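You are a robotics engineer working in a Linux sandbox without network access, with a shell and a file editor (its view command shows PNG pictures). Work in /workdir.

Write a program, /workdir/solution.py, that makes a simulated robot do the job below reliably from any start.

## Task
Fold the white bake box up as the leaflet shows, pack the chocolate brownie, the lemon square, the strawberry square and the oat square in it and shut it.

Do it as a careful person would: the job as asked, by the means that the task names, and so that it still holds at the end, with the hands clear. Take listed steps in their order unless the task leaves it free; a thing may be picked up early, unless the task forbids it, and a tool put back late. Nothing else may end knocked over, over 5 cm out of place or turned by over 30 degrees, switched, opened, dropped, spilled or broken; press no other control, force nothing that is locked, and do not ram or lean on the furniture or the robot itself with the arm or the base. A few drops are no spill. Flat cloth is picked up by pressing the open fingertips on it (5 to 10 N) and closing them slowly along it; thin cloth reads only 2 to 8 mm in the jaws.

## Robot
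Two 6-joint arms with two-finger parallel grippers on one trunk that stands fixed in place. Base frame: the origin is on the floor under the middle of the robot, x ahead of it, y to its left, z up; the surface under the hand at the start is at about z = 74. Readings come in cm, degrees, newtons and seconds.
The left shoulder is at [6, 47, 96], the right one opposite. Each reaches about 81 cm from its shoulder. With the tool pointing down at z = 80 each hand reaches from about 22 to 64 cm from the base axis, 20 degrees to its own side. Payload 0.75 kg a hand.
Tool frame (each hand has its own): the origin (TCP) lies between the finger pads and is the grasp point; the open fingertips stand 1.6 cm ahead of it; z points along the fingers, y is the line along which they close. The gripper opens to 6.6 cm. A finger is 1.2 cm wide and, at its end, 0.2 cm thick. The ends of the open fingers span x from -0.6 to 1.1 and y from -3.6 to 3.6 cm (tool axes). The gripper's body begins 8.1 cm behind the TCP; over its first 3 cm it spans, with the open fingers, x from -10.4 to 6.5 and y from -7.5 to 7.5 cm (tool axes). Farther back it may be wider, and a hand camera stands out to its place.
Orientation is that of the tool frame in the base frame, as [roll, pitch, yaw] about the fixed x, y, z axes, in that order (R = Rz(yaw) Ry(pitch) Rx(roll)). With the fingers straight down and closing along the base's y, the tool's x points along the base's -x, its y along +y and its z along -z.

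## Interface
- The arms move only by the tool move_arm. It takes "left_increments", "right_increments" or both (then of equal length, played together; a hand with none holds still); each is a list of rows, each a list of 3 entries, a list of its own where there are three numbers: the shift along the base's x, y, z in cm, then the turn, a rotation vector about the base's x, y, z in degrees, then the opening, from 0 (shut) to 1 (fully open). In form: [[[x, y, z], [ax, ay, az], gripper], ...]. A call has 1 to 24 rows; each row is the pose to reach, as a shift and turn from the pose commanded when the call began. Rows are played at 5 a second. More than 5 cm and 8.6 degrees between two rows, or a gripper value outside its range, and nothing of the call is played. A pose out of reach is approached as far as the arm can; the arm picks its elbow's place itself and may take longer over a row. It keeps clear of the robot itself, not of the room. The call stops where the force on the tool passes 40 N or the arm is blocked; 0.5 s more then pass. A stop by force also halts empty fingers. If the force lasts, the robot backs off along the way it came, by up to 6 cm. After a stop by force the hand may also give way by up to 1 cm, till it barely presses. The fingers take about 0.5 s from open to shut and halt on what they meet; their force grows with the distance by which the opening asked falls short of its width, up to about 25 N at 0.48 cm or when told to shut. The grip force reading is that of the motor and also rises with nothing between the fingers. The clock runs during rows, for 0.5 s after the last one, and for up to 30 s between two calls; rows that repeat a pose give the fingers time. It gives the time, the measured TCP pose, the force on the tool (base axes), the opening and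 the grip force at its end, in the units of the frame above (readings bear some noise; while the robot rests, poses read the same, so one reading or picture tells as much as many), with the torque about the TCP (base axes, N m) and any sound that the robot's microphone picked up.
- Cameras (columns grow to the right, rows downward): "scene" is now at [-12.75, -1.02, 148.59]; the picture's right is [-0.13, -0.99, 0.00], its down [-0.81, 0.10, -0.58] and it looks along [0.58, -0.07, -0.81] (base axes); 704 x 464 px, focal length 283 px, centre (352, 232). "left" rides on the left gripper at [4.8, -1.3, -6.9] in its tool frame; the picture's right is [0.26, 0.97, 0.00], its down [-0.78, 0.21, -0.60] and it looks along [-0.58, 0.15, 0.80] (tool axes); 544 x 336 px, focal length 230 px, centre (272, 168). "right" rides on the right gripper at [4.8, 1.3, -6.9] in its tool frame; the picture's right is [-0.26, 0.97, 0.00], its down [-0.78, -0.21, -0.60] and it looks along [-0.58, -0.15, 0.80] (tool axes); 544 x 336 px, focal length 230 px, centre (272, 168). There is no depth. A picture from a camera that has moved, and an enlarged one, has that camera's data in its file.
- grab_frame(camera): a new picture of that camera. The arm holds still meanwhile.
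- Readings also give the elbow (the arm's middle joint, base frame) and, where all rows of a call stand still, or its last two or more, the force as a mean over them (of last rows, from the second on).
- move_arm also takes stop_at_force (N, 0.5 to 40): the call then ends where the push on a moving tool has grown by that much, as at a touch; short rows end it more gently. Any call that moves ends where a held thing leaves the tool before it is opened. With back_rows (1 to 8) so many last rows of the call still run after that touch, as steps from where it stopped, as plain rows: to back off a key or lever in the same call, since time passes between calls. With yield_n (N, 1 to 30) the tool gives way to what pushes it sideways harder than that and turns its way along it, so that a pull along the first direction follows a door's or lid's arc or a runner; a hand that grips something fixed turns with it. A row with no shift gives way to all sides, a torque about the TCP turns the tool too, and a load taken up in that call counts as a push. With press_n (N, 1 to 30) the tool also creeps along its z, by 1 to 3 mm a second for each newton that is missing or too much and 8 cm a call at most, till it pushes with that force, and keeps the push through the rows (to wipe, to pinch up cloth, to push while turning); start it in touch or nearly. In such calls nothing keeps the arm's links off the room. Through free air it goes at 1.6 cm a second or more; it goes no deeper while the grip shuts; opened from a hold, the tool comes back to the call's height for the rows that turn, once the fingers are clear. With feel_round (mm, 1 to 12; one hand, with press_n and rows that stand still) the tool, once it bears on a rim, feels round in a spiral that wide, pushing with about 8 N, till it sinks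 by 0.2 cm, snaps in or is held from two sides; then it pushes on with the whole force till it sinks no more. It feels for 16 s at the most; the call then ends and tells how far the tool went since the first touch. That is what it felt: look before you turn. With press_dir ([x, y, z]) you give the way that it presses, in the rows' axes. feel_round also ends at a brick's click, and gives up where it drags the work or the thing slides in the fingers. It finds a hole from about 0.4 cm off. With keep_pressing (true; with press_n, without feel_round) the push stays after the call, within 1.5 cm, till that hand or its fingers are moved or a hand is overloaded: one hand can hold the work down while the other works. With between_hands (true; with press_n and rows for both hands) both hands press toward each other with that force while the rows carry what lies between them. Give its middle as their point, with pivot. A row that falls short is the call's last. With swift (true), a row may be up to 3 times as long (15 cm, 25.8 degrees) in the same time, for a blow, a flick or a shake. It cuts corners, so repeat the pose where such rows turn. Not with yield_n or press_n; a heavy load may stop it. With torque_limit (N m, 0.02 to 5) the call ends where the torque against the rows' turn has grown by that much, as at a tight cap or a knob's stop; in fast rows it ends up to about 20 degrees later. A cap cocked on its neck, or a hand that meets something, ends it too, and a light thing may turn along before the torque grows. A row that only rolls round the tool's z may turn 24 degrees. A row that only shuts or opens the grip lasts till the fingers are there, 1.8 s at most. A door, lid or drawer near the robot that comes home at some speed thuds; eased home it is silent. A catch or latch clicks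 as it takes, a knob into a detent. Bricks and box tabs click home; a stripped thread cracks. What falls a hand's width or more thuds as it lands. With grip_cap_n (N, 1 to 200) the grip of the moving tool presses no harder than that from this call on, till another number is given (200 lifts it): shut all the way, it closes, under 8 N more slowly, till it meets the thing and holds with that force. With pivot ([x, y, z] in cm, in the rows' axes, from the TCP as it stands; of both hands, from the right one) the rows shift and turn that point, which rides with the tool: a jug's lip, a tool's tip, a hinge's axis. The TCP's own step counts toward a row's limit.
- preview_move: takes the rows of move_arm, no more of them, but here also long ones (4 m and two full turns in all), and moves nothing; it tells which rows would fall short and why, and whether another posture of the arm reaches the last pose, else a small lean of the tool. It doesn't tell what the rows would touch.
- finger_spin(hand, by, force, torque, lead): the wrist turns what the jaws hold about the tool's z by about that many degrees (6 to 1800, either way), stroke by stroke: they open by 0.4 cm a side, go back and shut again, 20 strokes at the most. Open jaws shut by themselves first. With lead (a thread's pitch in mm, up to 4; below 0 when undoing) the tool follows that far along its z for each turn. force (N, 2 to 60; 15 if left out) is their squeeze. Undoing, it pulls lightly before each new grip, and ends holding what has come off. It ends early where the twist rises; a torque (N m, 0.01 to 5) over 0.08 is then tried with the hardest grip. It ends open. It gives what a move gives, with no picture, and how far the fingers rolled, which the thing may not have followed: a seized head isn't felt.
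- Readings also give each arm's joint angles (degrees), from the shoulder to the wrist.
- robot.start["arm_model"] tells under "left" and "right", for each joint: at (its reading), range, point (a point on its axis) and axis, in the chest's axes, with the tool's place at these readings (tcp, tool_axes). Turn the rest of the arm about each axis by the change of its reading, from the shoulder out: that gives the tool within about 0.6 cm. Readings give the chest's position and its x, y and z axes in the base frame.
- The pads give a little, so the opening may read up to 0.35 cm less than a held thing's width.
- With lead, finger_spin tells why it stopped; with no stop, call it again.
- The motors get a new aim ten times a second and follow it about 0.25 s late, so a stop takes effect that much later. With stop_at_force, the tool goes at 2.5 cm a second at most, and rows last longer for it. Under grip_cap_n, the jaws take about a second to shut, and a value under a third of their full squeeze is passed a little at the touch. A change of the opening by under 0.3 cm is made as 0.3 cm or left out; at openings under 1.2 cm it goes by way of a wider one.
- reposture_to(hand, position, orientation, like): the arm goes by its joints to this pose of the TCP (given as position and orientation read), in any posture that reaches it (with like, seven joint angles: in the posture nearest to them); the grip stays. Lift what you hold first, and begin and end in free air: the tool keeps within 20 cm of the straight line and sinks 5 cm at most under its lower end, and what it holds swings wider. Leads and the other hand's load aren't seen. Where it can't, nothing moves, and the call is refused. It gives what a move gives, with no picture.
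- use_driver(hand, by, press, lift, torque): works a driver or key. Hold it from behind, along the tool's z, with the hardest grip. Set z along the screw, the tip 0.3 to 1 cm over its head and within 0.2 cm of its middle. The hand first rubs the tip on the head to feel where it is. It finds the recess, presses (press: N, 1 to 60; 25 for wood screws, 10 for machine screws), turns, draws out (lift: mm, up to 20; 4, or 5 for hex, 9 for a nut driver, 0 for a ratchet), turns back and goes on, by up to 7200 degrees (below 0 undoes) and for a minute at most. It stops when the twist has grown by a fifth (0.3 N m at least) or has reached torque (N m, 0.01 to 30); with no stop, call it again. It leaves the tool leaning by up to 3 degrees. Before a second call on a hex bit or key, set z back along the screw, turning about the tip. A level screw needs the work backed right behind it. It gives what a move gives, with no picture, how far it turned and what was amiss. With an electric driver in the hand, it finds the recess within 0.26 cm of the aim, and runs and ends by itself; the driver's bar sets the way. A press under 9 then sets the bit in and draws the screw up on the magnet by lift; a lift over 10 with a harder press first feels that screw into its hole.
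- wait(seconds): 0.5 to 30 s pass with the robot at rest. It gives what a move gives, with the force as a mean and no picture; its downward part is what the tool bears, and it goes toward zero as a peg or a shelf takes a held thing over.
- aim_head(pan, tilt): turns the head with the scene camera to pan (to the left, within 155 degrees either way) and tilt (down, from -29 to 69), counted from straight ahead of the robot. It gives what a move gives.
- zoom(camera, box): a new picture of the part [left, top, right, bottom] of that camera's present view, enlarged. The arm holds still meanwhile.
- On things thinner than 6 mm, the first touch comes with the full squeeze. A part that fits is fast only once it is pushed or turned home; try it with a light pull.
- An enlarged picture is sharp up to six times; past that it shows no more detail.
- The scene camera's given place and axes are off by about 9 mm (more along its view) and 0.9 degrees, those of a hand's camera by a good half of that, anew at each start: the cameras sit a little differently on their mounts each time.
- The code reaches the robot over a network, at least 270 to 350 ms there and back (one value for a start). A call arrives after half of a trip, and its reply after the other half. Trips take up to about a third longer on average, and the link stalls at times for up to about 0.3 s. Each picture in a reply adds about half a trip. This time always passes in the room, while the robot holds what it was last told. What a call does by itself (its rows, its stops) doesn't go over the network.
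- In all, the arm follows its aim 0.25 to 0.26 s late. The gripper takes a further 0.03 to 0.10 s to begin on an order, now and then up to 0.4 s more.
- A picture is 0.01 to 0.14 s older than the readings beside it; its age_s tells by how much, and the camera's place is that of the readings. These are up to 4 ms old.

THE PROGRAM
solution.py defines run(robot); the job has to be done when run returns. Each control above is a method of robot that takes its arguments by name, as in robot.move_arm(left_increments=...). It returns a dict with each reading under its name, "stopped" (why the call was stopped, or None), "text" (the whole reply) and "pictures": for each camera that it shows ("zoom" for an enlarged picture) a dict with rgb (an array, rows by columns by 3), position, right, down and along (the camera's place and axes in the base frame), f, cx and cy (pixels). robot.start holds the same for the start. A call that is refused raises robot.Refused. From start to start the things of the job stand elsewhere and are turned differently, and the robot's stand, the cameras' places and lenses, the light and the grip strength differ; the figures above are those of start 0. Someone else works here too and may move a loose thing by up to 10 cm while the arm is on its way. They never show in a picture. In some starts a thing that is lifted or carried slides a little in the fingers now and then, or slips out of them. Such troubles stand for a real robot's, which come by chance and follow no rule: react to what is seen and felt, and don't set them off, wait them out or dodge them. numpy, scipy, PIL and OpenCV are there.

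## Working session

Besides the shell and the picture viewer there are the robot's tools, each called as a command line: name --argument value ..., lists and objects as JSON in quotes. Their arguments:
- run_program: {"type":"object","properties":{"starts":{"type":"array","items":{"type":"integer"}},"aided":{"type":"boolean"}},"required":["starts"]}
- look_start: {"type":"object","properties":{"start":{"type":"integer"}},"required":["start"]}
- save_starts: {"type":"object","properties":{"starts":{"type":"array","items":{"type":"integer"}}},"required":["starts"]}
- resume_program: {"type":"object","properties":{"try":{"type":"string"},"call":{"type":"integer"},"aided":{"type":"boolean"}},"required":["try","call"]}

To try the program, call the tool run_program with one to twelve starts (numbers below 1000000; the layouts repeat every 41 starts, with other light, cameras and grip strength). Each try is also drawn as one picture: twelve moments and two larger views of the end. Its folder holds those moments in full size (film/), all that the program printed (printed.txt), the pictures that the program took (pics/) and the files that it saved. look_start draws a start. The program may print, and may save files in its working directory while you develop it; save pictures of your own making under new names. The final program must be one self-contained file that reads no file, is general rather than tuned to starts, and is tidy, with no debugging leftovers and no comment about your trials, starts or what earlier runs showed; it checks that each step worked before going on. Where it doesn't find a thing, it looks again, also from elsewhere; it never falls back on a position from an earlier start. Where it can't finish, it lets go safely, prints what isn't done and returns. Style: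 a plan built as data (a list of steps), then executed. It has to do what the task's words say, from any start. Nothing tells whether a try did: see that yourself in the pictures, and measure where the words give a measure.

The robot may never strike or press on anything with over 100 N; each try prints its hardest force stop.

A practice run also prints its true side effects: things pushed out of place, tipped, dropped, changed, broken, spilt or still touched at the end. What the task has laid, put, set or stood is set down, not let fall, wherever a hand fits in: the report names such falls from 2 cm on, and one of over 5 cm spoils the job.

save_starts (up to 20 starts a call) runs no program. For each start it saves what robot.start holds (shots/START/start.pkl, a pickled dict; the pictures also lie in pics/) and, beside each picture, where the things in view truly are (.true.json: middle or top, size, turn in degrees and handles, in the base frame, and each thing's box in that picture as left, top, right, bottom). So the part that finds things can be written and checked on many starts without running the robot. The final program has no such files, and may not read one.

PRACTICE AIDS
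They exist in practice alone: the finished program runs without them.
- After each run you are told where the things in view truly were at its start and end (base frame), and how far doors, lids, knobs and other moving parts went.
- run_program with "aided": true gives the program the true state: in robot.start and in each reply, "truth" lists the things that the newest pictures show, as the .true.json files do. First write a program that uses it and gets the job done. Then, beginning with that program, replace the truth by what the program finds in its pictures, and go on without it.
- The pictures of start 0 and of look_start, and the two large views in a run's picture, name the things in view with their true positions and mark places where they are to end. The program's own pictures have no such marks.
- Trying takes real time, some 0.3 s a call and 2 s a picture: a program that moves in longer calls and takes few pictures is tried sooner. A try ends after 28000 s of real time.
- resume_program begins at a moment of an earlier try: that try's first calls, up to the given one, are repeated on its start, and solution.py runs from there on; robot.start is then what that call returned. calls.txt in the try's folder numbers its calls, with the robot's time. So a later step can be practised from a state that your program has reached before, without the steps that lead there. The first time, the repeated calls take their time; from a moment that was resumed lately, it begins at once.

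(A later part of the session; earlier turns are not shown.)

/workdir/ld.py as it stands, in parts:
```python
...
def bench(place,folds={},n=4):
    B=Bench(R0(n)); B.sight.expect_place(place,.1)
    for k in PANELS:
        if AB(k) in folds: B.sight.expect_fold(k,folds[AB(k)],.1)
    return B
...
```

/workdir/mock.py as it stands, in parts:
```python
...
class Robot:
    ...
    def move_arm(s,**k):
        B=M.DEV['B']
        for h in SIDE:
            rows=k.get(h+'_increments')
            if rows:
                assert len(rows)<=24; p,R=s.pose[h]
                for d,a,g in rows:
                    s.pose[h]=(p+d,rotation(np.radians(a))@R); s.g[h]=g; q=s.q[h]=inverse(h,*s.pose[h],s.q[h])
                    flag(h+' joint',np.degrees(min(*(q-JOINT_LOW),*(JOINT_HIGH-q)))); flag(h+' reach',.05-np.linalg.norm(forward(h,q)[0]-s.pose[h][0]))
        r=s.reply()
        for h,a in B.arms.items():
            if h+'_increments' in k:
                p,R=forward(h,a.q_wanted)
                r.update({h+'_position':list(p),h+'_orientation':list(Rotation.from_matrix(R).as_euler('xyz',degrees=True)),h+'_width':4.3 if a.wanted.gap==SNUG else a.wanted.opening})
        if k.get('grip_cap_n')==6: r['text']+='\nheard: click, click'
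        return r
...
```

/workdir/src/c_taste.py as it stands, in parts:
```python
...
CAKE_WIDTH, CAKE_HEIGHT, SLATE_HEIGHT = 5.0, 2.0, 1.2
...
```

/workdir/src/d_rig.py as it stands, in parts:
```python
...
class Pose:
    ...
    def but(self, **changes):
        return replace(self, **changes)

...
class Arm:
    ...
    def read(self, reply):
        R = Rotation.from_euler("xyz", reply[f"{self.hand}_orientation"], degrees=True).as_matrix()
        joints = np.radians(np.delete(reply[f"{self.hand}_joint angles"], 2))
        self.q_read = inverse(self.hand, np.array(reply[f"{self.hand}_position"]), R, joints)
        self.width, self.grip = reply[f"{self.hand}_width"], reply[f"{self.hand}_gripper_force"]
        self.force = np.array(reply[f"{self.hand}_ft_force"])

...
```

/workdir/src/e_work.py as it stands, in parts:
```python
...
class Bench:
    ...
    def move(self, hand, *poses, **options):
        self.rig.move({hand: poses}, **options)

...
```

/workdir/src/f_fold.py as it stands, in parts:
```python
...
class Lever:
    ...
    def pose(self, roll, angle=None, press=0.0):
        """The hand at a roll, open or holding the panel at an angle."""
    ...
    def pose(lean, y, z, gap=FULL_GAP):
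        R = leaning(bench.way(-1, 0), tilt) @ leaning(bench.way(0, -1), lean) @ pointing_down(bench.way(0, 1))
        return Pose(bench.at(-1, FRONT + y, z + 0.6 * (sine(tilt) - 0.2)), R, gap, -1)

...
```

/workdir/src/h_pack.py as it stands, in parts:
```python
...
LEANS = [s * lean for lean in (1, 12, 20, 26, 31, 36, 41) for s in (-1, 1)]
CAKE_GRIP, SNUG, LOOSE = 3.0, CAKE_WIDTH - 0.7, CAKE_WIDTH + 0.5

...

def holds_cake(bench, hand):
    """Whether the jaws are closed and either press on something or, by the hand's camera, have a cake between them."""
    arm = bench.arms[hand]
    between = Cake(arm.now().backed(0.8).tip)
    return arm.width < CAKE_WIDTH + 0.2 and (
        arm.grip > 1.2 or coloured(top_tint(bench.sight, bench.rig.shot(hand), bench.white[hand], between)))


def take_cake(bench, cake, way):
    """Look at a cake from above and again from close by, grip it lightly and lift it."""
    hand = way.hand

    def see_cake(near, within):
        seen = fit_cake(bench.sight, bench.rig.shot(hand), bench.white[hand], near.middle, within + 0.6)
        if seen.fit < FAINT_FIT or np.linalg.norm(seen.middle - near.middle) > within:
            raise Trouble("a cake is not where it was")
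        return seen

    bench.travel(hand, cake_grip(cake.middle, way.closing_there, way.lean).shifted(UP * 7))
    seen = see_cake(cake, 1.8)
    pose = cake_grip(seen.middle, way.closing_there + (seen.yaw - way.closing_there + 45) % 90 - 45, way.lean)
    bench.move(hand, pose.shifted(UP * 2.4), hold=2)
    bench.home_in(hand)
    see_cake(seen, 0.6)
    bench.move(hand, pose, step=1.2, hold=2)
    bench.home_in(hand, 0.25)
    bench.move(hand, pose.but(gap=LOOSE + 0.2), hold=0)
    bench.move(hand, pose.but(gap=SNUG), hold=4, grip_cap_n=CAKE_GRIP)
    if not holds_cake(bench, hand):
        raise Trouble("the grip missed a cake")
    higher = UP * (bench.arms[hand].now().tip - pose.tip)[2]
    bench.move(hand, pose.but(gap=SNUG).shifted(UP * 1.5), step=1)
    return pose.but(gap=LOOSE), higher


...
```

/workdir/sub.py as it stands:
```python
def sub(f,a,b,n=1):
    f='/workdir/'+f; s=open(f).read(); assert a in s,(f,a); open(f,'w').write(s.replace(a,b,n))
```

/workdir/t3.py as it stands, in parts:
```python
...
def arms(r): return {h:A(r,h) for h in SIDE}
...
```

```bash
cd /workdir && cat > e.py <<'EOF'
from sub import sub
f='src/h_pack.py'
sub(f,'CAKE_GRIP, SNUG, LOOSE = 3.0, CAKE_WIDTH - 0.7, CAKE_WIDTH + 0.5','CAKE_GRIP, LOOSE = 3.3, CAKE_WIDTH + 0.5')
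s=open(f).read(); a=s.index('def holds_cake'); b=s.index('def take_cake')
s=s[:a]+'''def squeezing(pose):
    """The same pose with the jaws told to shut: on a cake, they then keep to the capped force."""
    return pose.but(gap=0.0, width=CAKE_WIDTH - 0.6)


def holds_cake(bench, hand):
    return CAKE_WIDTH - 1.6 < bench.arms[hand].width < CAKE_WIDTH + 0.2


'''+s[b:]
s=s.replace('bench.move(hand, pose.but(gap=SNUG), hold=4, grip_cap_n=CAKE_GRIP)','bench.move(hand, squeezing(pose), hold=4, grip_cap_n=CAKE_GRIP)')
s=s.replace('pose.but(gap=SNUG).shifted','squeezing(pose).shifted')
open(f,'w').write(s)
EOF
python3 e.py; grep -n SNUG src/*.py; sed -i "s/4.3 if a.wanted.gap==SNUG else a.wanted.opening/a.wanted.opening/" mock.py
awk '/== 20/,0' runs/098_start16/detail.txt | grep -v '^see' | cut -c1-190 | tail -48
```

```text
1138 lay_cake R -3.1,-2.8,4.2 e 0.0,0.1,0.2 w4.41 g2 F0,1,0 box 0.3,0.1,-0.1 
1139 home_in R -3.1,-2.8,3.9 e 0.0,0.1,-0.1 w4.41 g2 F-4,-8,-0 box 0.3,0.1,-0.1 
1140 lay_cake R -3.1,-3.0,1.5 e -0.0,-0.1,-0.2 w4.41 g2 F1,-0,2 box 0.3,0.1,-0.1 
1141 home_in R -3.1,-2.9,1.8 e -0.0,-0.0,0.1 w4.41 g2 F-1,-2,-0 box 0.3,0.1,-0.1 
1142 lay_cake R -3.1,-2.9,1.8 e 0.0,0.0,0.1 w5.53 g0 F-0,-1,-1 box 0.3,0.1,-0.1 
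1143 lay_cake R -3.4,-8.9,8.2 e -0.3,0.0,-0.3 w5.53 g0 F3,7,-1 box 0.3,0.1,-0.1 
1145 travel R -10.1,-65.2,26.9 e 0.2,0.1,-0.1 w6.61 g0 F4,-2,2 box 0.3,0.1,-0.1 
#   1146 see 0.97  box 0.3,0.1,-0.1
#   cakes cho 2.8,-2.9,2 f0.78 (0.5,0.1) lem -2.4,-2.9,2 f0.74 (0.4,0.0) str 39.2,-8.9,25 f0.66 (0.4,0.1) oat 32.0,-12.9,21 f0.87 (0.4,0.1) slate [ 43.   -7.5 114. ] edge 17.0
1153 travel L -5.9,51.0,28.0 e 0.1,0.3,0.3 w6.58 g0 F2,1,-0 box 0.3,0.1,-0.1 
1156 travel L 7.0,-16.9,8.0 e 0.1,0.1,-0.8 w6.58 g0 F1,-1,2 box 0.3,0.1,-0.1 
1158 take_cake L 7.3,-16.5,3.6 e 0.4,0.4,-0.7 w6.58 g0 F-0,-2,1 box 0.3,0.1,-0.1 
1159 home_in L 7.0,-16.8,4.0 e 0.1,0.2,-0.2 w6.58 g0 F2,-4,-2 box 0.3,0.1,-0.1 
1160 home_in L 6.9,-17.0,4.1 e -0.0,-0.0,-0.2 w6.58 g0 F-2,4,1 box 0.3,0.1,-0.1 
1162 take_cake L 6.8,-16.9,1.4 e -0.1,0.1,-0.4 w6.58 g0 F-1,2,6 box 0.3,0.1,-0.1 
1163 home_in L 7.1,-16.9,1.5 e 0.2,0.1,-0.4 w6.58 g0 F-1,-2,10 box 0.3,0.1,-0.1 
1164 home_in L 7.0,-16.6,1.5 e 0.1,0.4,-0.4 w6.58 g0 F6,-9,-3 box 0.3,0.1,-0.1 
1165 home_in L 6.8,-16.5,1.5 e -0.0,0.5,-0.4 w6.61 g1 F-2,5,4 box 0.3,0.1,-0.1 
1166 take_cake L 6.8,-16.5,1.5 e -0.1,0.5,-0.4 w5.60 g0 F-2,7,4 box 0.3,0.1,-0.1 
1167 take_cake L 6.8,-16.5,1.5 e -0.1,0.5,-0.4 w4.58 g2 F-3,8,4 box 0.3,0.1,-0.1 
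  !! 1168 stopped in row 3 (left hand): the held thing left the tool; the commanded pose is now the measured one
1171 take_cake L 6.7,-16.8,3.5 e -0.2,0.2,0.2 w4.30 g2 F0,2,-2 box 0.3,0.1,-0.1 
1172 carry L 3.5,3.5,6.3 e 0.2,0.3,-0.5 w4.27 g0 F1,-3,-1 box -3.7,8.8,10.9 bw=33
1175 carry L 7.2,-16.8,5.8 e 0.3,0.2,-0.9 w4.27 g0 F-4,7,1 box -3.7,8.8,10.9 
1176 home_in L 6.9,-16.7,5.8 e 0.0,0.3,-0.9 w4.27 g0 F5,-8,-2 box -3.7,8.8,10.9 
1177 home_in L 6.7,-16.9,6.7 e -0.1,0.0,0.0 w4.27 g0 F1,-2,-2 box -3.7,8.8,10.9 
1179 lay_cake L 6.7,-16.9,2.9 e -0.2,0.1,-1.1 w4.27 g0 F2,-2,2 box -3.7,8.8,10.9 
1180 home_in L 7.3,-16.7,3.4 e 0.4,0.3,-0.6 w4.27 g0 F-1,0,-2 box -3.7,8.8,10.9 
1181 home_in L 7.2,-16.9,4.0 e 0.3,0.1,0.0 w4.27 g0 F5,-8,-2 box -3.7,8.8,10.9 
1182 home_in L 6.9,-17.1,4.0 e 0.0,-0.1,0.0 w4.27 g0 F4,-5,-2 box -3.7,8.8,10.9 
1183 lay_cake L 6.7,-16.9,1.5 e -0.1,0.1,-0.2 w4.27 g0 F1,0,10 box -3.7,8.8,10.9 
1184 home_in L 6.9,-17.0,1.5 e -0.0,-0.0,-0.2 w4.23 g0 F-6,7,8 box -3.7,8.8,10.9 
1185 home_in L 7.1,-16.8,1.5 e 0.3,0.2,-0.2 w4.27 g0 F-1,0,0 box -3.6,8.8,10.9 
1186 home_in L 7.2,-16.7,1.5 e 0.3,0.3,-0.2 w4.23 g0 F-2,6,4 box -3.6,8.8,10.9 
1187 lay_cake L 7.2,-16.7,1.5 e 0.3,0.3,-0.2 w5.46 g0 F-0,1,0 box -3.6,8.8,10.9 
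1188 lay_cake L 6.8,-17.0,8.5 e -0.1,-0.0,0.0 w5.46 g0 F0,-1,-2 box -3.6,8.8,10.9 
# PRINT pack the cakes: the box has been moved
1189 withdraw L 6.5,-14.9,14.5 e 0.2,0.5,-0.7 w6.47 g0 F4,-7,-0 box -3.6,8.8,10.9 
1191 travel L -6.2,50.5,26.5 e -0.2,-0.1,-0.5 w6.47 g0 F3,1,2 box -3.6,8.8,10.9 bw=32
#   1192 SEE FAILED  box -3.6,8.8,10.9
#   1195 SEE FAILED at 68.0,13.5,78 box -39.8,2.9,-65.0
1196 travel L -4.1,31.8,27.3 e 0.1,-0.0,-0.7 w6.47 g0 F3,4,-2 box -39.8,2.9,-65.0 
1199 travel L 32.4,50.4,26.9 e 0.1,0.0,-0.1 w6.47 g0 F2,-3,1 box -39.8,-1.1,-67.0 
1200 travel R -38.6,25.9,28.3 e -0.1,0.2,0.3 w6.61 g0 F-5,2,-3 box -39.8,-1.1,-67.0 
1203 travel R -8.7,6.7,27.2 e 0.3,-0.1,0.2 w6.61 g0 F1,-3,1 box -6.3,70.4,-45.0 
#   1206 SEE FAILED at 66.0,17.0,58 box -37.8,-0.6,-45.0
# PRINT Stopped at 'pack the cakes': the box was not found. Not done: pack the cakes; shut the lid; press the lid home.
# end call 1206 t2801
```

```bash
cd /workdir && awk '/== 18/,0' runs/098_start6/detail.txt | grep -v '^see' | cut -c1-170 | grep -v "travel" | tail -34; echo; awk '/== 21/,0' runs/098_start14/detail.txt | grep -v '^see\|travel' | cut -c1-180 | tail -32
```

```text
# == 18 crease the lid call 886 t2173
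890 slide L 8.2,21.1,0.2 e -0.3,0.1,-0.1 w6.60 g0 F0,-1,20 box 9.5,9.0,3.0 
891 slide L -0.0,12.6,0.3 e -0.0,0.5,-0.0 w6.53 g0 F2,4,20 box 2.6,0.8,5.0 
892 slide L -0.2,12.1,8.4 e -0.2,0.0,0.1 w6.60 g0 F0,-1,-2 box 2.6,0.8,5.0 
#   895 see 0.95 at 33.1,4.8,5 box 0.5,-0.0,0.3 llw=100(96)
899 slide L 0.9,13.0,0.3 e -0.1,0.1,-0.0 w6.60 g0 F-1,-1,16 box 2.6,0.8,5.0 
900 slide L 0.1,12.4,0.3 e 0.1,0.3,-0.0 w6.55 g0 F0,1,16 box 1.5,0.2,4.0 
901 slide L -0.3,12.3,8.1 e -0.2,0.2,-0.2 w6.60 g0 F0,1,-2 box 1.5,0.3,4.0 
#   904 see 0.96 at 32.0,4.4,3 box 0.5,-0.1,0.6 llw=100(96)
908 hold_down R -0.2,-7.8,6.2 e -0.2,0.1,-0.0 w6.60 g0 F-0,0,2 box 0.5,-0.1,0.6 
909 bear_down R -0.2,-7.9,5.5 e -0.2,-0.0,-0.1 w6.60 g0 F-2,-0,14 box 0.5,-0.1,0.6 
912 scoop_lid L -0.6,33.6,0.9 e -0.6,-0.3,0.0 w0.00 g12 F-1,-1,3 box 0.5,-0.1,0.6 
913 home_in L 0.2,34.1,0.9 e 0.2,0.2,0.0 w0.00 g12 F-1,-1,-2 box 0.5,-0.1,0.6 
915 scoop_lid L -0.2,29.1,12.2 e -0.2,0.0,-0.1 w0.00 g12 F-1,-1,-3 box 0.5,-0.1,0.6 lfe=91 lid=38 rfe=91 lf=59
#   917 see 0.95  box 0.5,-0.0,0.4 wt=82(79) lid=38 ls=92(89) lfe=88(91) rfe=87(91)
# == 19 raise the back wall call 917 t2265
922 raise_back_wall L -0.0,15.0,0.6 e -0.0,0.2,-0.1 w0.00 g10 F-1,1,2 box 0.5,-0.0,0.4 bw=3 lid=70
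923 home_in L 0.0,14.9,0.7 e 0.0,0.2,0.0 w0.00 g11 F-1,1,-3 box 0.5,-0.0,0.4 bw=4
924 raise_back_wall L 0.1,13.7,1.0 e 0.1,-0.2,0.3 w0.00 g11 F-2,7,0 box 0.5,-0.0,0.4 bw=5 lid=74
925 raise_back_wall L -0.1,13.5,2.1 e -0.1,-0.1,0.3 w0.00 g11 F1,-1,1 box 0.5,-0.1,0.4 bw=18 lid=60
926 raise_back_wall L -0.1,16.4,0.7 e -0.1,0.1,-0.1 w0.00 g11 F1,0,1 box 0.5,-0.1,0.4 bw=12 lid=53
#   927 see 0.94  box 0.5,-0.1,0.5 wt=82(79) bw=13 lid=52 lfe=88(91) llw=100(96) rfe=87(91)
928 raise_back_wall L 0.1,20.6,3.1 e 0.1,0.1,-0.0 w0.00 g10 F2,-1,-3 box 1.3,-11.9,-0.5 bw=8 lfe=90 wt=80 rfe=90
#   930 SEE FAILED  box 1.3,-11.9,-0.5 bw=30(8) ls=92(89) rs=86(89)
931 withdraw R 0.1,-11.1,11.2 e 0.1,-0.1,-0.2 w6.60 g0 F3,3,-2 box 1.3,-11.9,-0.5 
#   936 SEE FAILED at 36.0,-9.5,88 box -2.7,1.9,-85.0
#   947 SEE FAILED at 35.5,12.0,88 box -2.2,-19.6,-85.0
# PRINT Stopped at 'raise the back wall': the box was not found. Not done: raise the back wall; pack the cakes; shut the lid; press the lid home.
# end call 947 t2350

1070 shut_lid R -0.0,-14.7,6.4 e -0.0,-0.2,-0.2 w1.38 g0 F2,4,-3 box -0.1,-0.0,0.7 lf=93 lid=83
1071 shut_lid L 0.3,8.7,4.2 e 0.3,-0.6,0.6 w6.53 g0 F-2,4,4 box -0.1,-0.0,0.7 lbe=93 bw=89 lf=90 lid=89
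1072 shut_lid L 0.1,11.4,6.5 e 0.1,0.1,-0.2 w6.56 g0 F3,-3,-1 box -0.2,0.2,0.7 bw=84 lf=77 lid=67 rbe=89
#   1077 see 0.84  box -0.7,0.4,0.9 bw=49(51) lid=57(53) lf=70(77) llw=93(12)
1081 bring_lid_over R 0.0,-9.2,3.8 e 0.0,0.1,-0.1 w6.56 g0 F-2,-4,2 box -0.7,0.5,-0.1 rbe=88
1084 bring_lid_over L 0.1,13.7,2.0 e 0.1,-0.1,0.0 w0.00 g0 F-2,1,2 box -0.7,0.6,-0.1 
1085 bring_lid_over L 0.1,9.9,3.6 e 0.1,-0.1,0.2 w0.00 g0 F-2,3,3 box -0.8,0.6,-0.1 bw=78 lid=51 rbe=89
1086 bring_lid_over L -0.2,8.8,3.4 e -0.2,-0.1,-0.2 w6.59 g0 F0,4,-3 box -0.7,0.4,-0.1 bw=90 lid=66 rbe=90
1087 bring_lid_over R 0.1,-13.5,8.3 e 0.1,0.0,-0.4 w6.56 g0 F0,-1,-3 box -0.7,0.1,-0.1 bw=89
#   1088 see 0.80  box -0.6,0.4,0.4 wt=83(80) bw=89 lid=67 lf=68(77)
1089 shut_lid R 0.0,-10.6,7.5 e 0.0,0.1,0.1 w6.56 g0 F-3,-5,0 box -0.6,0.3,0.4 bw=88
1090 shut_lid R -0.1,-6.6,6.8 e -0.1,0.6,0.6 w6.56 g0 F-3,-7,1 box -0.6,0.2,0.4 bw=87 lf=113 lid=67
1091 shut_lid L 0.0,9.0,4.1 e 0.0,-0.1,0.4 w6.53 g0 F-4,11,7 R -0.0,-5.8,6.8 e -0.0,-0.0,-0.1 w6.56 g0 F-5,-16,0 box -0.5,0.2,0.4 lf=126 lid=69
1092 shut_lid L 0.2,9.1,4.4 e 0.2,0.1,0.7 w6.46 g0 F-5,15,12 R 0.1,-5.9,6.6 e 0.1,-0.1,-0.3 w6.37 g2 F-3,-18,-1 box -0.4,0.2,0.4 lf=125
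1093 shut_lid L 0.3,8.7,4.5 e 0.3,-0.4,0.9 w6.59 g0 F-3,6,4 R -0.1,-6.0,6.1 e -0.1,0.1,-0.7 w4.10 g1 F3,2,-3 box -0.4,0.2,0.4 bw=88 lf=127 lid=70
1094 shut_lid L 0.4,8.6,4.7 e 0.3,-0.5,1.1 w6.59 g0 F-3,4,4 R -0.3,-6.2,5.9 e -0.3,0.2,-0.8 w3.94 g0 F3,5,-5 box -0.3,0.2,0.4 bw=90 lf=128
1095 shut_lid L 0.3,8.6,4.4 e 0.3,-0.5,0.8 w6.59 g0 F-3,6,9 R -0.2,-6.6,5.5 e -0.2,0.0,-1.0 w6.59 g0 F3,3,-5 box -0.3,0.2,0.4 lf=127 lid=75
1096 shut_lid L 0.3,8.6,4.3 e 0.4,-0.5,0.7 w6.59 g0 F-4,7,9 R -0.4,-6.9,5.3 e -0.3,0.0,-1.0 w4.03 g1 F1,0,-4 box -0.3,0.2,0.4 lf=128 lid=79
1097 shut_lid L 0.4,8.7,4.3 e 0.4,-0.5,0.7 w6.59 g0 F-2,5,7 R -0.4,-7.2,5.1 e -0.3,0.1,-0.9 w1.66 g0 F1,-0,-5 box -0.3,0.2,0.4 lid=81
1098 shut_lid R 0.2,-14.4,6.4 e 0.2,0.0,-0.3 w1.66 g0 F1,3,-3 box -0.3,0.2,0.4 lf=95 lid=83
1099 shut_lid L 0.3,8.6,4.2 e 0.3,-0.5,0.6 w6.56 g0 F-2,4,4 box -0.3,0.2,0.4 lf=92 lid=88
1100 shut_lid L 0.0,11.3,6.4 e 0.1,0.1,-0.2 w6.59 g0 F3,-2,-3 box -0.3,0.6,0.4 lf=95 lid=81
#   1105 see 0.72  box -0.5,0.3,0.3 lid=81 lf=96
# == 22 press the lid home call 1105 t2882
1109 press_lid L 0.1,-5.6,5.4 e 0.1,0.0,0.1 w0.00 g0 F1,1,4 box -0.5,0.3,0.3 llw=-18 lf=90 lid=90
1110 press_lid L 0.2,-5.3,10.5 e 0.2,0.1,-0.1 w0.00 g0 F-0,-0,-3 box -0.6,0.4,0.3 llw=-2 lf=94 lid=82
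#   1114 see 0.72  box -0.5,0.4,0.5
1118 press_lid L 0.1,-5.7,5.4 e 0.1,0.0,0.1 w0.00 g0 F-1,3,13 box -0.5,0.4,0.5 llw=-18 lf=90 lid=90
1119 press_lid L 0.1,-5.3,10.4 e 0.1,0.1,-0.2 w0.00 g0 F1,1,-3 box -0.5,0.4,0.5 llw=-2 lf=94 lid=82
#   1123 see 0.72  box -0.5,0.4,0.5
# PRINT Stopped at 'press the lid home': its tries are used up. Not done: press the lid home.
# end call 1123 t2920
```

```bash
cd /workdir; ls; wc -l src/*.py; cat exp.py; cat mk.sh; ls runs | tail -20
```

```text
__pycache__
calfit.pkl
det.sh
dv.py
e.py
exp.py
exp12.py.txt
kin.py
last.sh
ld.py
lib1.py
main.py
mk.sh
mock.py
mont.py
old
pics
roll.py
runs
shots
solution.py
src
start0
sub.py
t1.py
t10.py
t11.py
t12.py
t13.py
t14.py
t15.py
t16.py
t17.py
t18.py
t19.py
t2.py
t20.py
t21.py
t22.py
t3.py
t4.py
t5.py
t6.py
t7.py
t8.py
t9.py
tk.sh
util.py
v.py
vis.py
   179 src/a_base.py
   116 src/b_box.py
   335 src/c_sight.py
   140 src/c_taste.py
   216 src/d_rig.py
    92 src/dev.py
   422 src/e_work.py
   380 src/f_fold.py
   195 src/g_lid.py
   191 src/h_pack.py
    88 src/z_plan.py
  2354 total
#!/bin/bash
cd /workdir; cat src/[a-z]_*.py src/dev.py ${1:-exp.py} > solution.py; python3 -m py_compile solution.py
089_start14
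089_start16
089_start3
089_start8
090_start12
091_start12
092_start12
093_start12
094_start12
095_start12
096_start12
097_start12
098_start1
098_start14
098_start16
098_start2
098_start3
098_start5
098_start6
098_start8
```

```bash
cd /workdir; cat src/a_base.py src/b_box.py
```

```text
"""Fold the white bake box, pack the four cakes in it and shut it.

Lengths are in cm, forces in N, joint values and rotation vectors in radians,
all other angles in degrees.
"""
import re
from contextlib import contextmanager, suppress
from copy import deepcopy
from dataclasses import dataclass, field, replace
from functools import cache, partial
from itertools import permutations
from typing import Callable

import cv2
import numpy as np
from scipy.spatial.transform import Rotation

TABLE = 74.0
UP = np.array([0.0, 0.0, 1.0])


class Trouble(Exception):
    """A step has not worked."""


# --------------------------------------------------------------------------
# Rotations
# --------------------------------------------------------------------------

def unit(v):
    return v / (np.linalg.norm(v, axis=-1, keepdims=True) + 1e-12)


def rotation(vector):
    return Rotation.from_rotvec(vector).as_matrix()


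def rotation_vector(R):
    return Rotation.from_matrix(R).as_rotvec()


def turn(axis, degrees):
    return rotation(unit(np.asarray(axis, float)) * np.radians(degrees))


def angle_between(A, B):
    return np.degrees(np.linalg.norm(rotation_vector(A @ B.T)))


def about_y(a):
    c, s = np.cos(a), np.sin(a)
    return np.array([[c, 0, s], [0, 1, 0], [-s, 0, c]])


def about_z(a):
    c, s = np.cos(a), np.sin(a)
    return np.array([[c, -s, 0], [s, c, 0], [0, 0, 1]])


def sine(degrees):
    return np.sin(np.radians(degrees))


def cosine(degrees):
    return np.cos(np.radians(degrees))


def heading(degrees):
    return about_z(np.radians(degrees))[:, 0]


def bearing(v):
    return np.degrees(np.arctan2(v[1], v[0]))


def pointing_down(closing):
    """The tool's axes with the fingers straight down and closing along a level direction."""
    return np.column_stack([np.cross(UP, closing), closing, -UP])


def leaning(toward, degrees):
    """The turn that carries the wrist over toward a level direction."""
    return turn(np.cross(UP, toward), degrees)


# --------------------------------------------------------------------------
# The arms
# --------------------------------------------------------------------------

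SIDE = {"left": 1, "right": -1}
PLATFORM_FRONT, PLATFORM_TOP = 16.5, 83.3    # of the base that the arms stand on
UPPER_ARM, ELBOW_OFFSET, FOREARM, HAND = 30.585, np.radians(11.23), 30.0, 19.97
JOINT_LOW = np.radians([-175, -104, 2, -175, -105, -175])
JOINT_HIGH = np.radians([175, 70, 178, 175, 126, 175])
FULL_GAP = 6.6


def shoulder(hand):
    return np.array([6.0, 47.0 * SIDE[hand], 96.0])


def chain(hand, q):
    """The TCP, the tool's axes, and each joint's axis and a point on it."""
    s, root = SIDE[hand], shoulder(hand)
    waist = about_z(-s * q[0])
    elbow = root + waist @ about_y(q[1] + ELBOW_OFFSET)[:, 2] * UPPER_ARM
    forearm = waist @ about_y(q[1] + q[2])
    wrist = elbow + forearm[:, 2] * FOREARM
    rolled = forearm @ about_z(-s * q[3])
    R = rolled @ about_y(q[4]) @ about_z(-s * q[5])
    axes = np.array([-s * UP, waist[:, 1], waist[:, 1], -s * forearm[:, 2], rolled[:, 1], -s * R[:, 2]])
    return wrist + R[:, 2] * HAND, R, axes, np.array([root, root, elbow, wrist, wrist, wrist])


def forward(hand, q):
    return chain(hand, q)[:2]


def inverse(hand, p, R, near=np.array([0, 0, 0, 0, 1.5, 0])):
    """The joint values for a tool pose, with the elbow up and the wrist nearest to a posture."""
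    s, d = SIDE[hand], p - R[:, 2] * HAND - shoulder(hand)
    span = np.clip(np.linalg.norm(d), 1.0, UPPER_ARM + FOREARM - 1e-3)
    slope = np.arctan2(np.hypot(d[0], d[1]), d[2])
    q1 = -s * np.arctan2(d[1], d[0])
    q2 = slope - np.arccos((UPPER_ARM ** 2 + span ** 2 - FOREARM ** 2) / (2 * UPPER_ARM * span)) - ELBOW_OFFSET
    q3 = slope + np.arccos((FOREARM ** 2 + span ** 2 - UPPER_ARM ** 2) / (2 * FOREARM * span)) - q2
    M = (about_z(-s * q1) @ about_y(q2 + q3)).T @ R
    bend, roll, spin = np.arccos(np.clip(M[2, 2], -1, 1)), np.arctan2(M[1, 2], M[0, 2]), np.arctan2(M[2, 1], -M[2, 0])
    wrists = np.array([[-s * roll, bend, -s * spin], [-s * (roll + np.pi), -bend, -s * (spin + np.pi)]])
    change = (wrists - near[3:] + np.pi) % (2 * np.pi) - np.pi
    return np.r_[q1, q2, q3, near[3:] + change[np.argmin(np.abs(change).sum(1))]]


def gravity_torques(hand, q):
    """What the links' weight puts on each joint, in N m."""
    tcp, _, axes, points = chain(hand, q)
    root, elbow, wrist = points[1:4]
    links = [(0.79, root + 0.7 * (elbow - root), 2), (0.32, elbow + 0.35 * (wrist - elbow), 3),
             (0.41, elbow + 0.83 * (wrist - elbow), 4), (0.115, wrist + 0.23 * (tcp - wrist), 5),
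             (0.6, wrist + 0.65 * (tcp - wrist), 6)]
    torques = np.zeros(6)
    for mass, middle, joints in links:
        torques[:joints] -= 0.0981 * mass * np.cross(axes, middle - points)[:joints, 2]
    return torques


def fingertip(side, width):
    """A fingertip (side -1 or 1), or the point between them (0), in the tool's frame."""
    return np.array([0.25, side * width / 2, 1.6])


def finger_edges(side):
    """Points along the four edges of a finger (or of both, shut: side 0), from its tip, in the tool's axes."""
    return np.array([(x * (0.6 + 0.25 * h), y * (0.2 + 0.38 * h) * (y * side >= 0), -h)
                     for h in np.arange(0, 5.5, 0.1) for x in (-1, 1) for y in (-1, 1)])


def hand_spheres(hand, width):
    """Balls (x, y, z, radius) that fill the gripper above its fingers, in the tool's frame."""
    balls = [(0, y, -9.8, 2.5) for y in (-5.4, -2.7, 0, 2.7, 5.4)]
    balls += [(0.2, s * (width / 2 + 1.3), -5.6, 2.4) for s in (-1, 1)]
    balls += [(0, 0, -13, 4), (0, 0, -16.5, 3.6), (0, 0, -20, 3.8), (-7.8, 0, -10.6, 3.2), (-4.2, 0, -12.5, 2.4),
              (5.0, -1.3 * SIDE[hand], -7.4, 1.8)]
    return np.array(balls, float)


def finger_spheres(width):
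    return np.array([(0.25, s * (width / 2 + 0.5 * r), z, r) for s in (-1, 1)
                     for z, r in ((1.0, 0.6), (-0.2, 1.0), (-1.7, 1.5), (-3.4, 2.0))])


def arm_spheres(hand, q, width):
    """Balls that fill a whole arm, in the base frame; the fingers' eight come first."""
    tcp, R, _, points = chain(hand, q)
    balls = np.vstack([finger_spheres(width), hand_spheres(hand, width)])
    balls[:, :3] = balls[:, :3] @ R.T + tcp
    links = [np.c_[np.linspace(a, b, 8), np.full(8, r)] for a, b, r in ((*points[2:4], 4.0), (*points[1:3], 5.0))]
    return np.vstack([balls, *links])


# --------------------------------------------------------------------------
# The box: x runs across it, y from its front to the lid, the origin lies
# under the middle of its floor
# --------------------------------------------------------------------------

CARD = 0.3


@dataclass
class Panel:
    """A part of the flat blank."""
    parent: str     # the panel that it hangs on
    crease: tuple   # the middle of that crease
    out: tuple      # the way from the crease to the panel's far edge
    outline: list
    cut: list       # which sides of the outline are cut edges

    def __post_init__(self):
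        self.crease, self.out = np.array([*self.crease, 0.0]), np.array([*self.out, 0.0])
        self.outline = np.array(self.outline, float)
        self.axis = np.cross(self.out, UP)
        self.length = max(step for step in np.arange(0, 17, 0.05) if cv2.pointPolygonTest(
            np.float32(self.outline), tuple((self.crease + step * self.out)[:2]), True) > -0.01)
        self.hull = cv2.convexHull(np.float32(self.outline))[:, 0].astype(float)
        self.normals = unit(np.roll(self.hull, -1, 0) - self.hull)[:, ::-1] * [1, -1]

    def beyond(self, points):
        """How far points of the panel's plane lie outside it; less than zero inside."""
        return (points[:, :2] @ self.normals.T - (self.hull * self.normals).sum(1)).max(1)


def blank_panels():
    def whole(half):
        return half + [(-x, y) for x, y in half[::-1]]

    inner = [(7.9, -14.25), (7.65, -18.9), (6.2, -18.9), (6.0, -19.2), (3.0, -19.2), (2.8, -18.9)]
    panels = {
        "floor": Panel(None, (0, 0), (0, 1), whole([(8.15, -8.65), (8.15, 8.65)]), []),
        "front wall": Panel("floor", (0, -8.65), (0, -1), whole([(8.3, -8.65), (8.3, -13.55)]), [0, 2]),
        "wall top": Panel("front wall", (0, -13.55), (0, -1), whole([(7.9, -13.55), (7.9, -14.25)]), []),
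        "inner wall": Panel("wall top", (0, -14.25), (0, -1), whole(inner), [0, 1, 3, 5, 7, 9, 10]),
        "back wall": Panel("floor", (0, 8.65), (0, 1), whole([(8.15, 8.65), (8.15, 13.65)]), [0, 2]),
        "lid": Panel("back wall", (0, 13.65), (0, 1), whole([(7.75, 13.65), (7.75, 29.95)]), []),
        "lid flap": Panel("lid", (0, 29.95), (0, 1), whole([(7.25, 29.95), (6.05, 34.05)]), [0, 1, 2]),
    }
    side = [(8.15, -8.4), (13, -8.4), (13, 8.4), (8.15, 8.4)]
    front_ear = [(8.5, -8.4), (8.5, -14.25), (11.9, -14.25), (12.85, -12.2), (12.85, -8.4)]
    back_ear = [(8.5, 8.4), (8.5, 14.1), (11.9, 14.1), (12.85, 12.1), (12.85, 8.4)]
    wing = [(7.75, 14.3), (8.6, 14.4), (9.3, 14.9), (10.3, 15.9), (11.8, 18.8), (11.8, 27.7), (7.75, 29.3)]
    for name, s in (("left", -1), ("right", 1)):
        flip = np.array([s, 1])
        panels[f"{name} side"] = Panel("floor", (8.15 * s, 0), (s, 0), side * flip, [1])
        panels[f"{name} front ear"] = Panel(f"{name} side", (10.7 * s, -8.4), (0, -1), front_ear * flip, [0, 1, 2, 3])
        panels[f"{name} back ear"] = Panel(f"{name} side", (10.7 * s, 8.4), (0, 1), back_ear * flip, [0, 1, 2, 3])
        panels[f"{name} lid wing"] = Panel("lid", (7.75 * s, 23.2), (s, 0), wing * flip, [2, 3, 4, 5])
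    return panels


def edge_points(spacing=0.4):
    """Points along the panels' outlines and the slots: place, outward direction, panel, and whether it is cut there."""
    points = []
    for number, panel in enumerate(PANELS.values()):
        for k, (a, b) in enumerate(zip(panel.outline, np.roll(panel.outline, -1, 0))):
            length = np.linalg.norm(b - a)
            out = np.array([b[1] - a[1], a[0] - b[0]]) / length
            out *= np.sign(out @ (a - panel.outline.mean(0)))
            for u in np.linspace(0.2, length - 0.2, int(length / spacing)):
                points.append((*(a + (b - a) * u / length), 0, *out, 0, number, k in panel.cut))
    for x in np.arange(3.0, 6.1, spacing):
        points += [(s * x, y, 0, 0, out, 0, 0, True) for s in (-1, 1) for y, out in ((-7.7, -1), (-8.15, 1))]
    points = np.array(points)
    return points[:, :3], points[:, 3:6], points[:, 6].astype(int), points[:, 7].astype(bool)


def springs_back_to(angle):
    """Where a crease comes to rest that was bent this far."""
    return 0.59 * angle - 7


def lineage(name):
    """The creases that a panel hangs on."""
    return [name] + lineage(PANELS[name].parent) if PANELS[name].parent else []


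PANELS = blank_panels()
NUMBER = {name: k for k, name in enumerate(PANELS)}
CARRIES = np.array([[other in lineage(name) for other in PANELS] for name in PANELS])
PANELS_ON = {name: [other for other, panel in PANELS.items() if panel.parent == name] for name in PANELS}
EDGE_POINT, EDGE_OUT, EDGE_PANEL, EDGE_CUT = edge_points()


def panel_frames(folds):
    """Each panel's turn and shift from the flat blank's mid-plane into the box's frame."""
    R, t = np.tile(np.eye(3), (len(PANELS), 1, 1)), np.tile(UP * CARD / 2, (len(PANELS), 1))
    bends = rotation(np.array([p.axis for p in PANELS.values()]) * np.radians(folds)[:, None])
    for k, panel in enumerate(PANELS.values()):
        if panel.parent:
            j = NUMBER[panel.parent]
            R[k], t[k] = R[j] @ bends[k], t[j] + R[j] @ (panel.crease - bends[k] @ panel.crease)
    return R, t


def box_corners(folds):
    """Each panel's corners in the box's frame."""
    return [panel.hull @ R[:, :2].T + t for panel, R, t in zip(PANELS.values(), *panel_frames(folds))]


def hidden_by_panels(points, owners, eye, frames):
    hidden = np.zeros(len(points), bool)
    for k, (panel, R, t) in enumerate(zip(PANELS.values(), *frames)):
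        a, b = (eye - t) @ R, (points - t) @ R
        crossing = np.flatnonzero((a[2] * b[:, 2] < 0) & (owners != k))
        at = a[:2] + (b[crossing, :2] - a[:2]) * (a[2] / (a[2] - b[crossing, 2]))[:, None]
        hidden[crossing] |= panel.beyond(at) < 0
    return hidden
```

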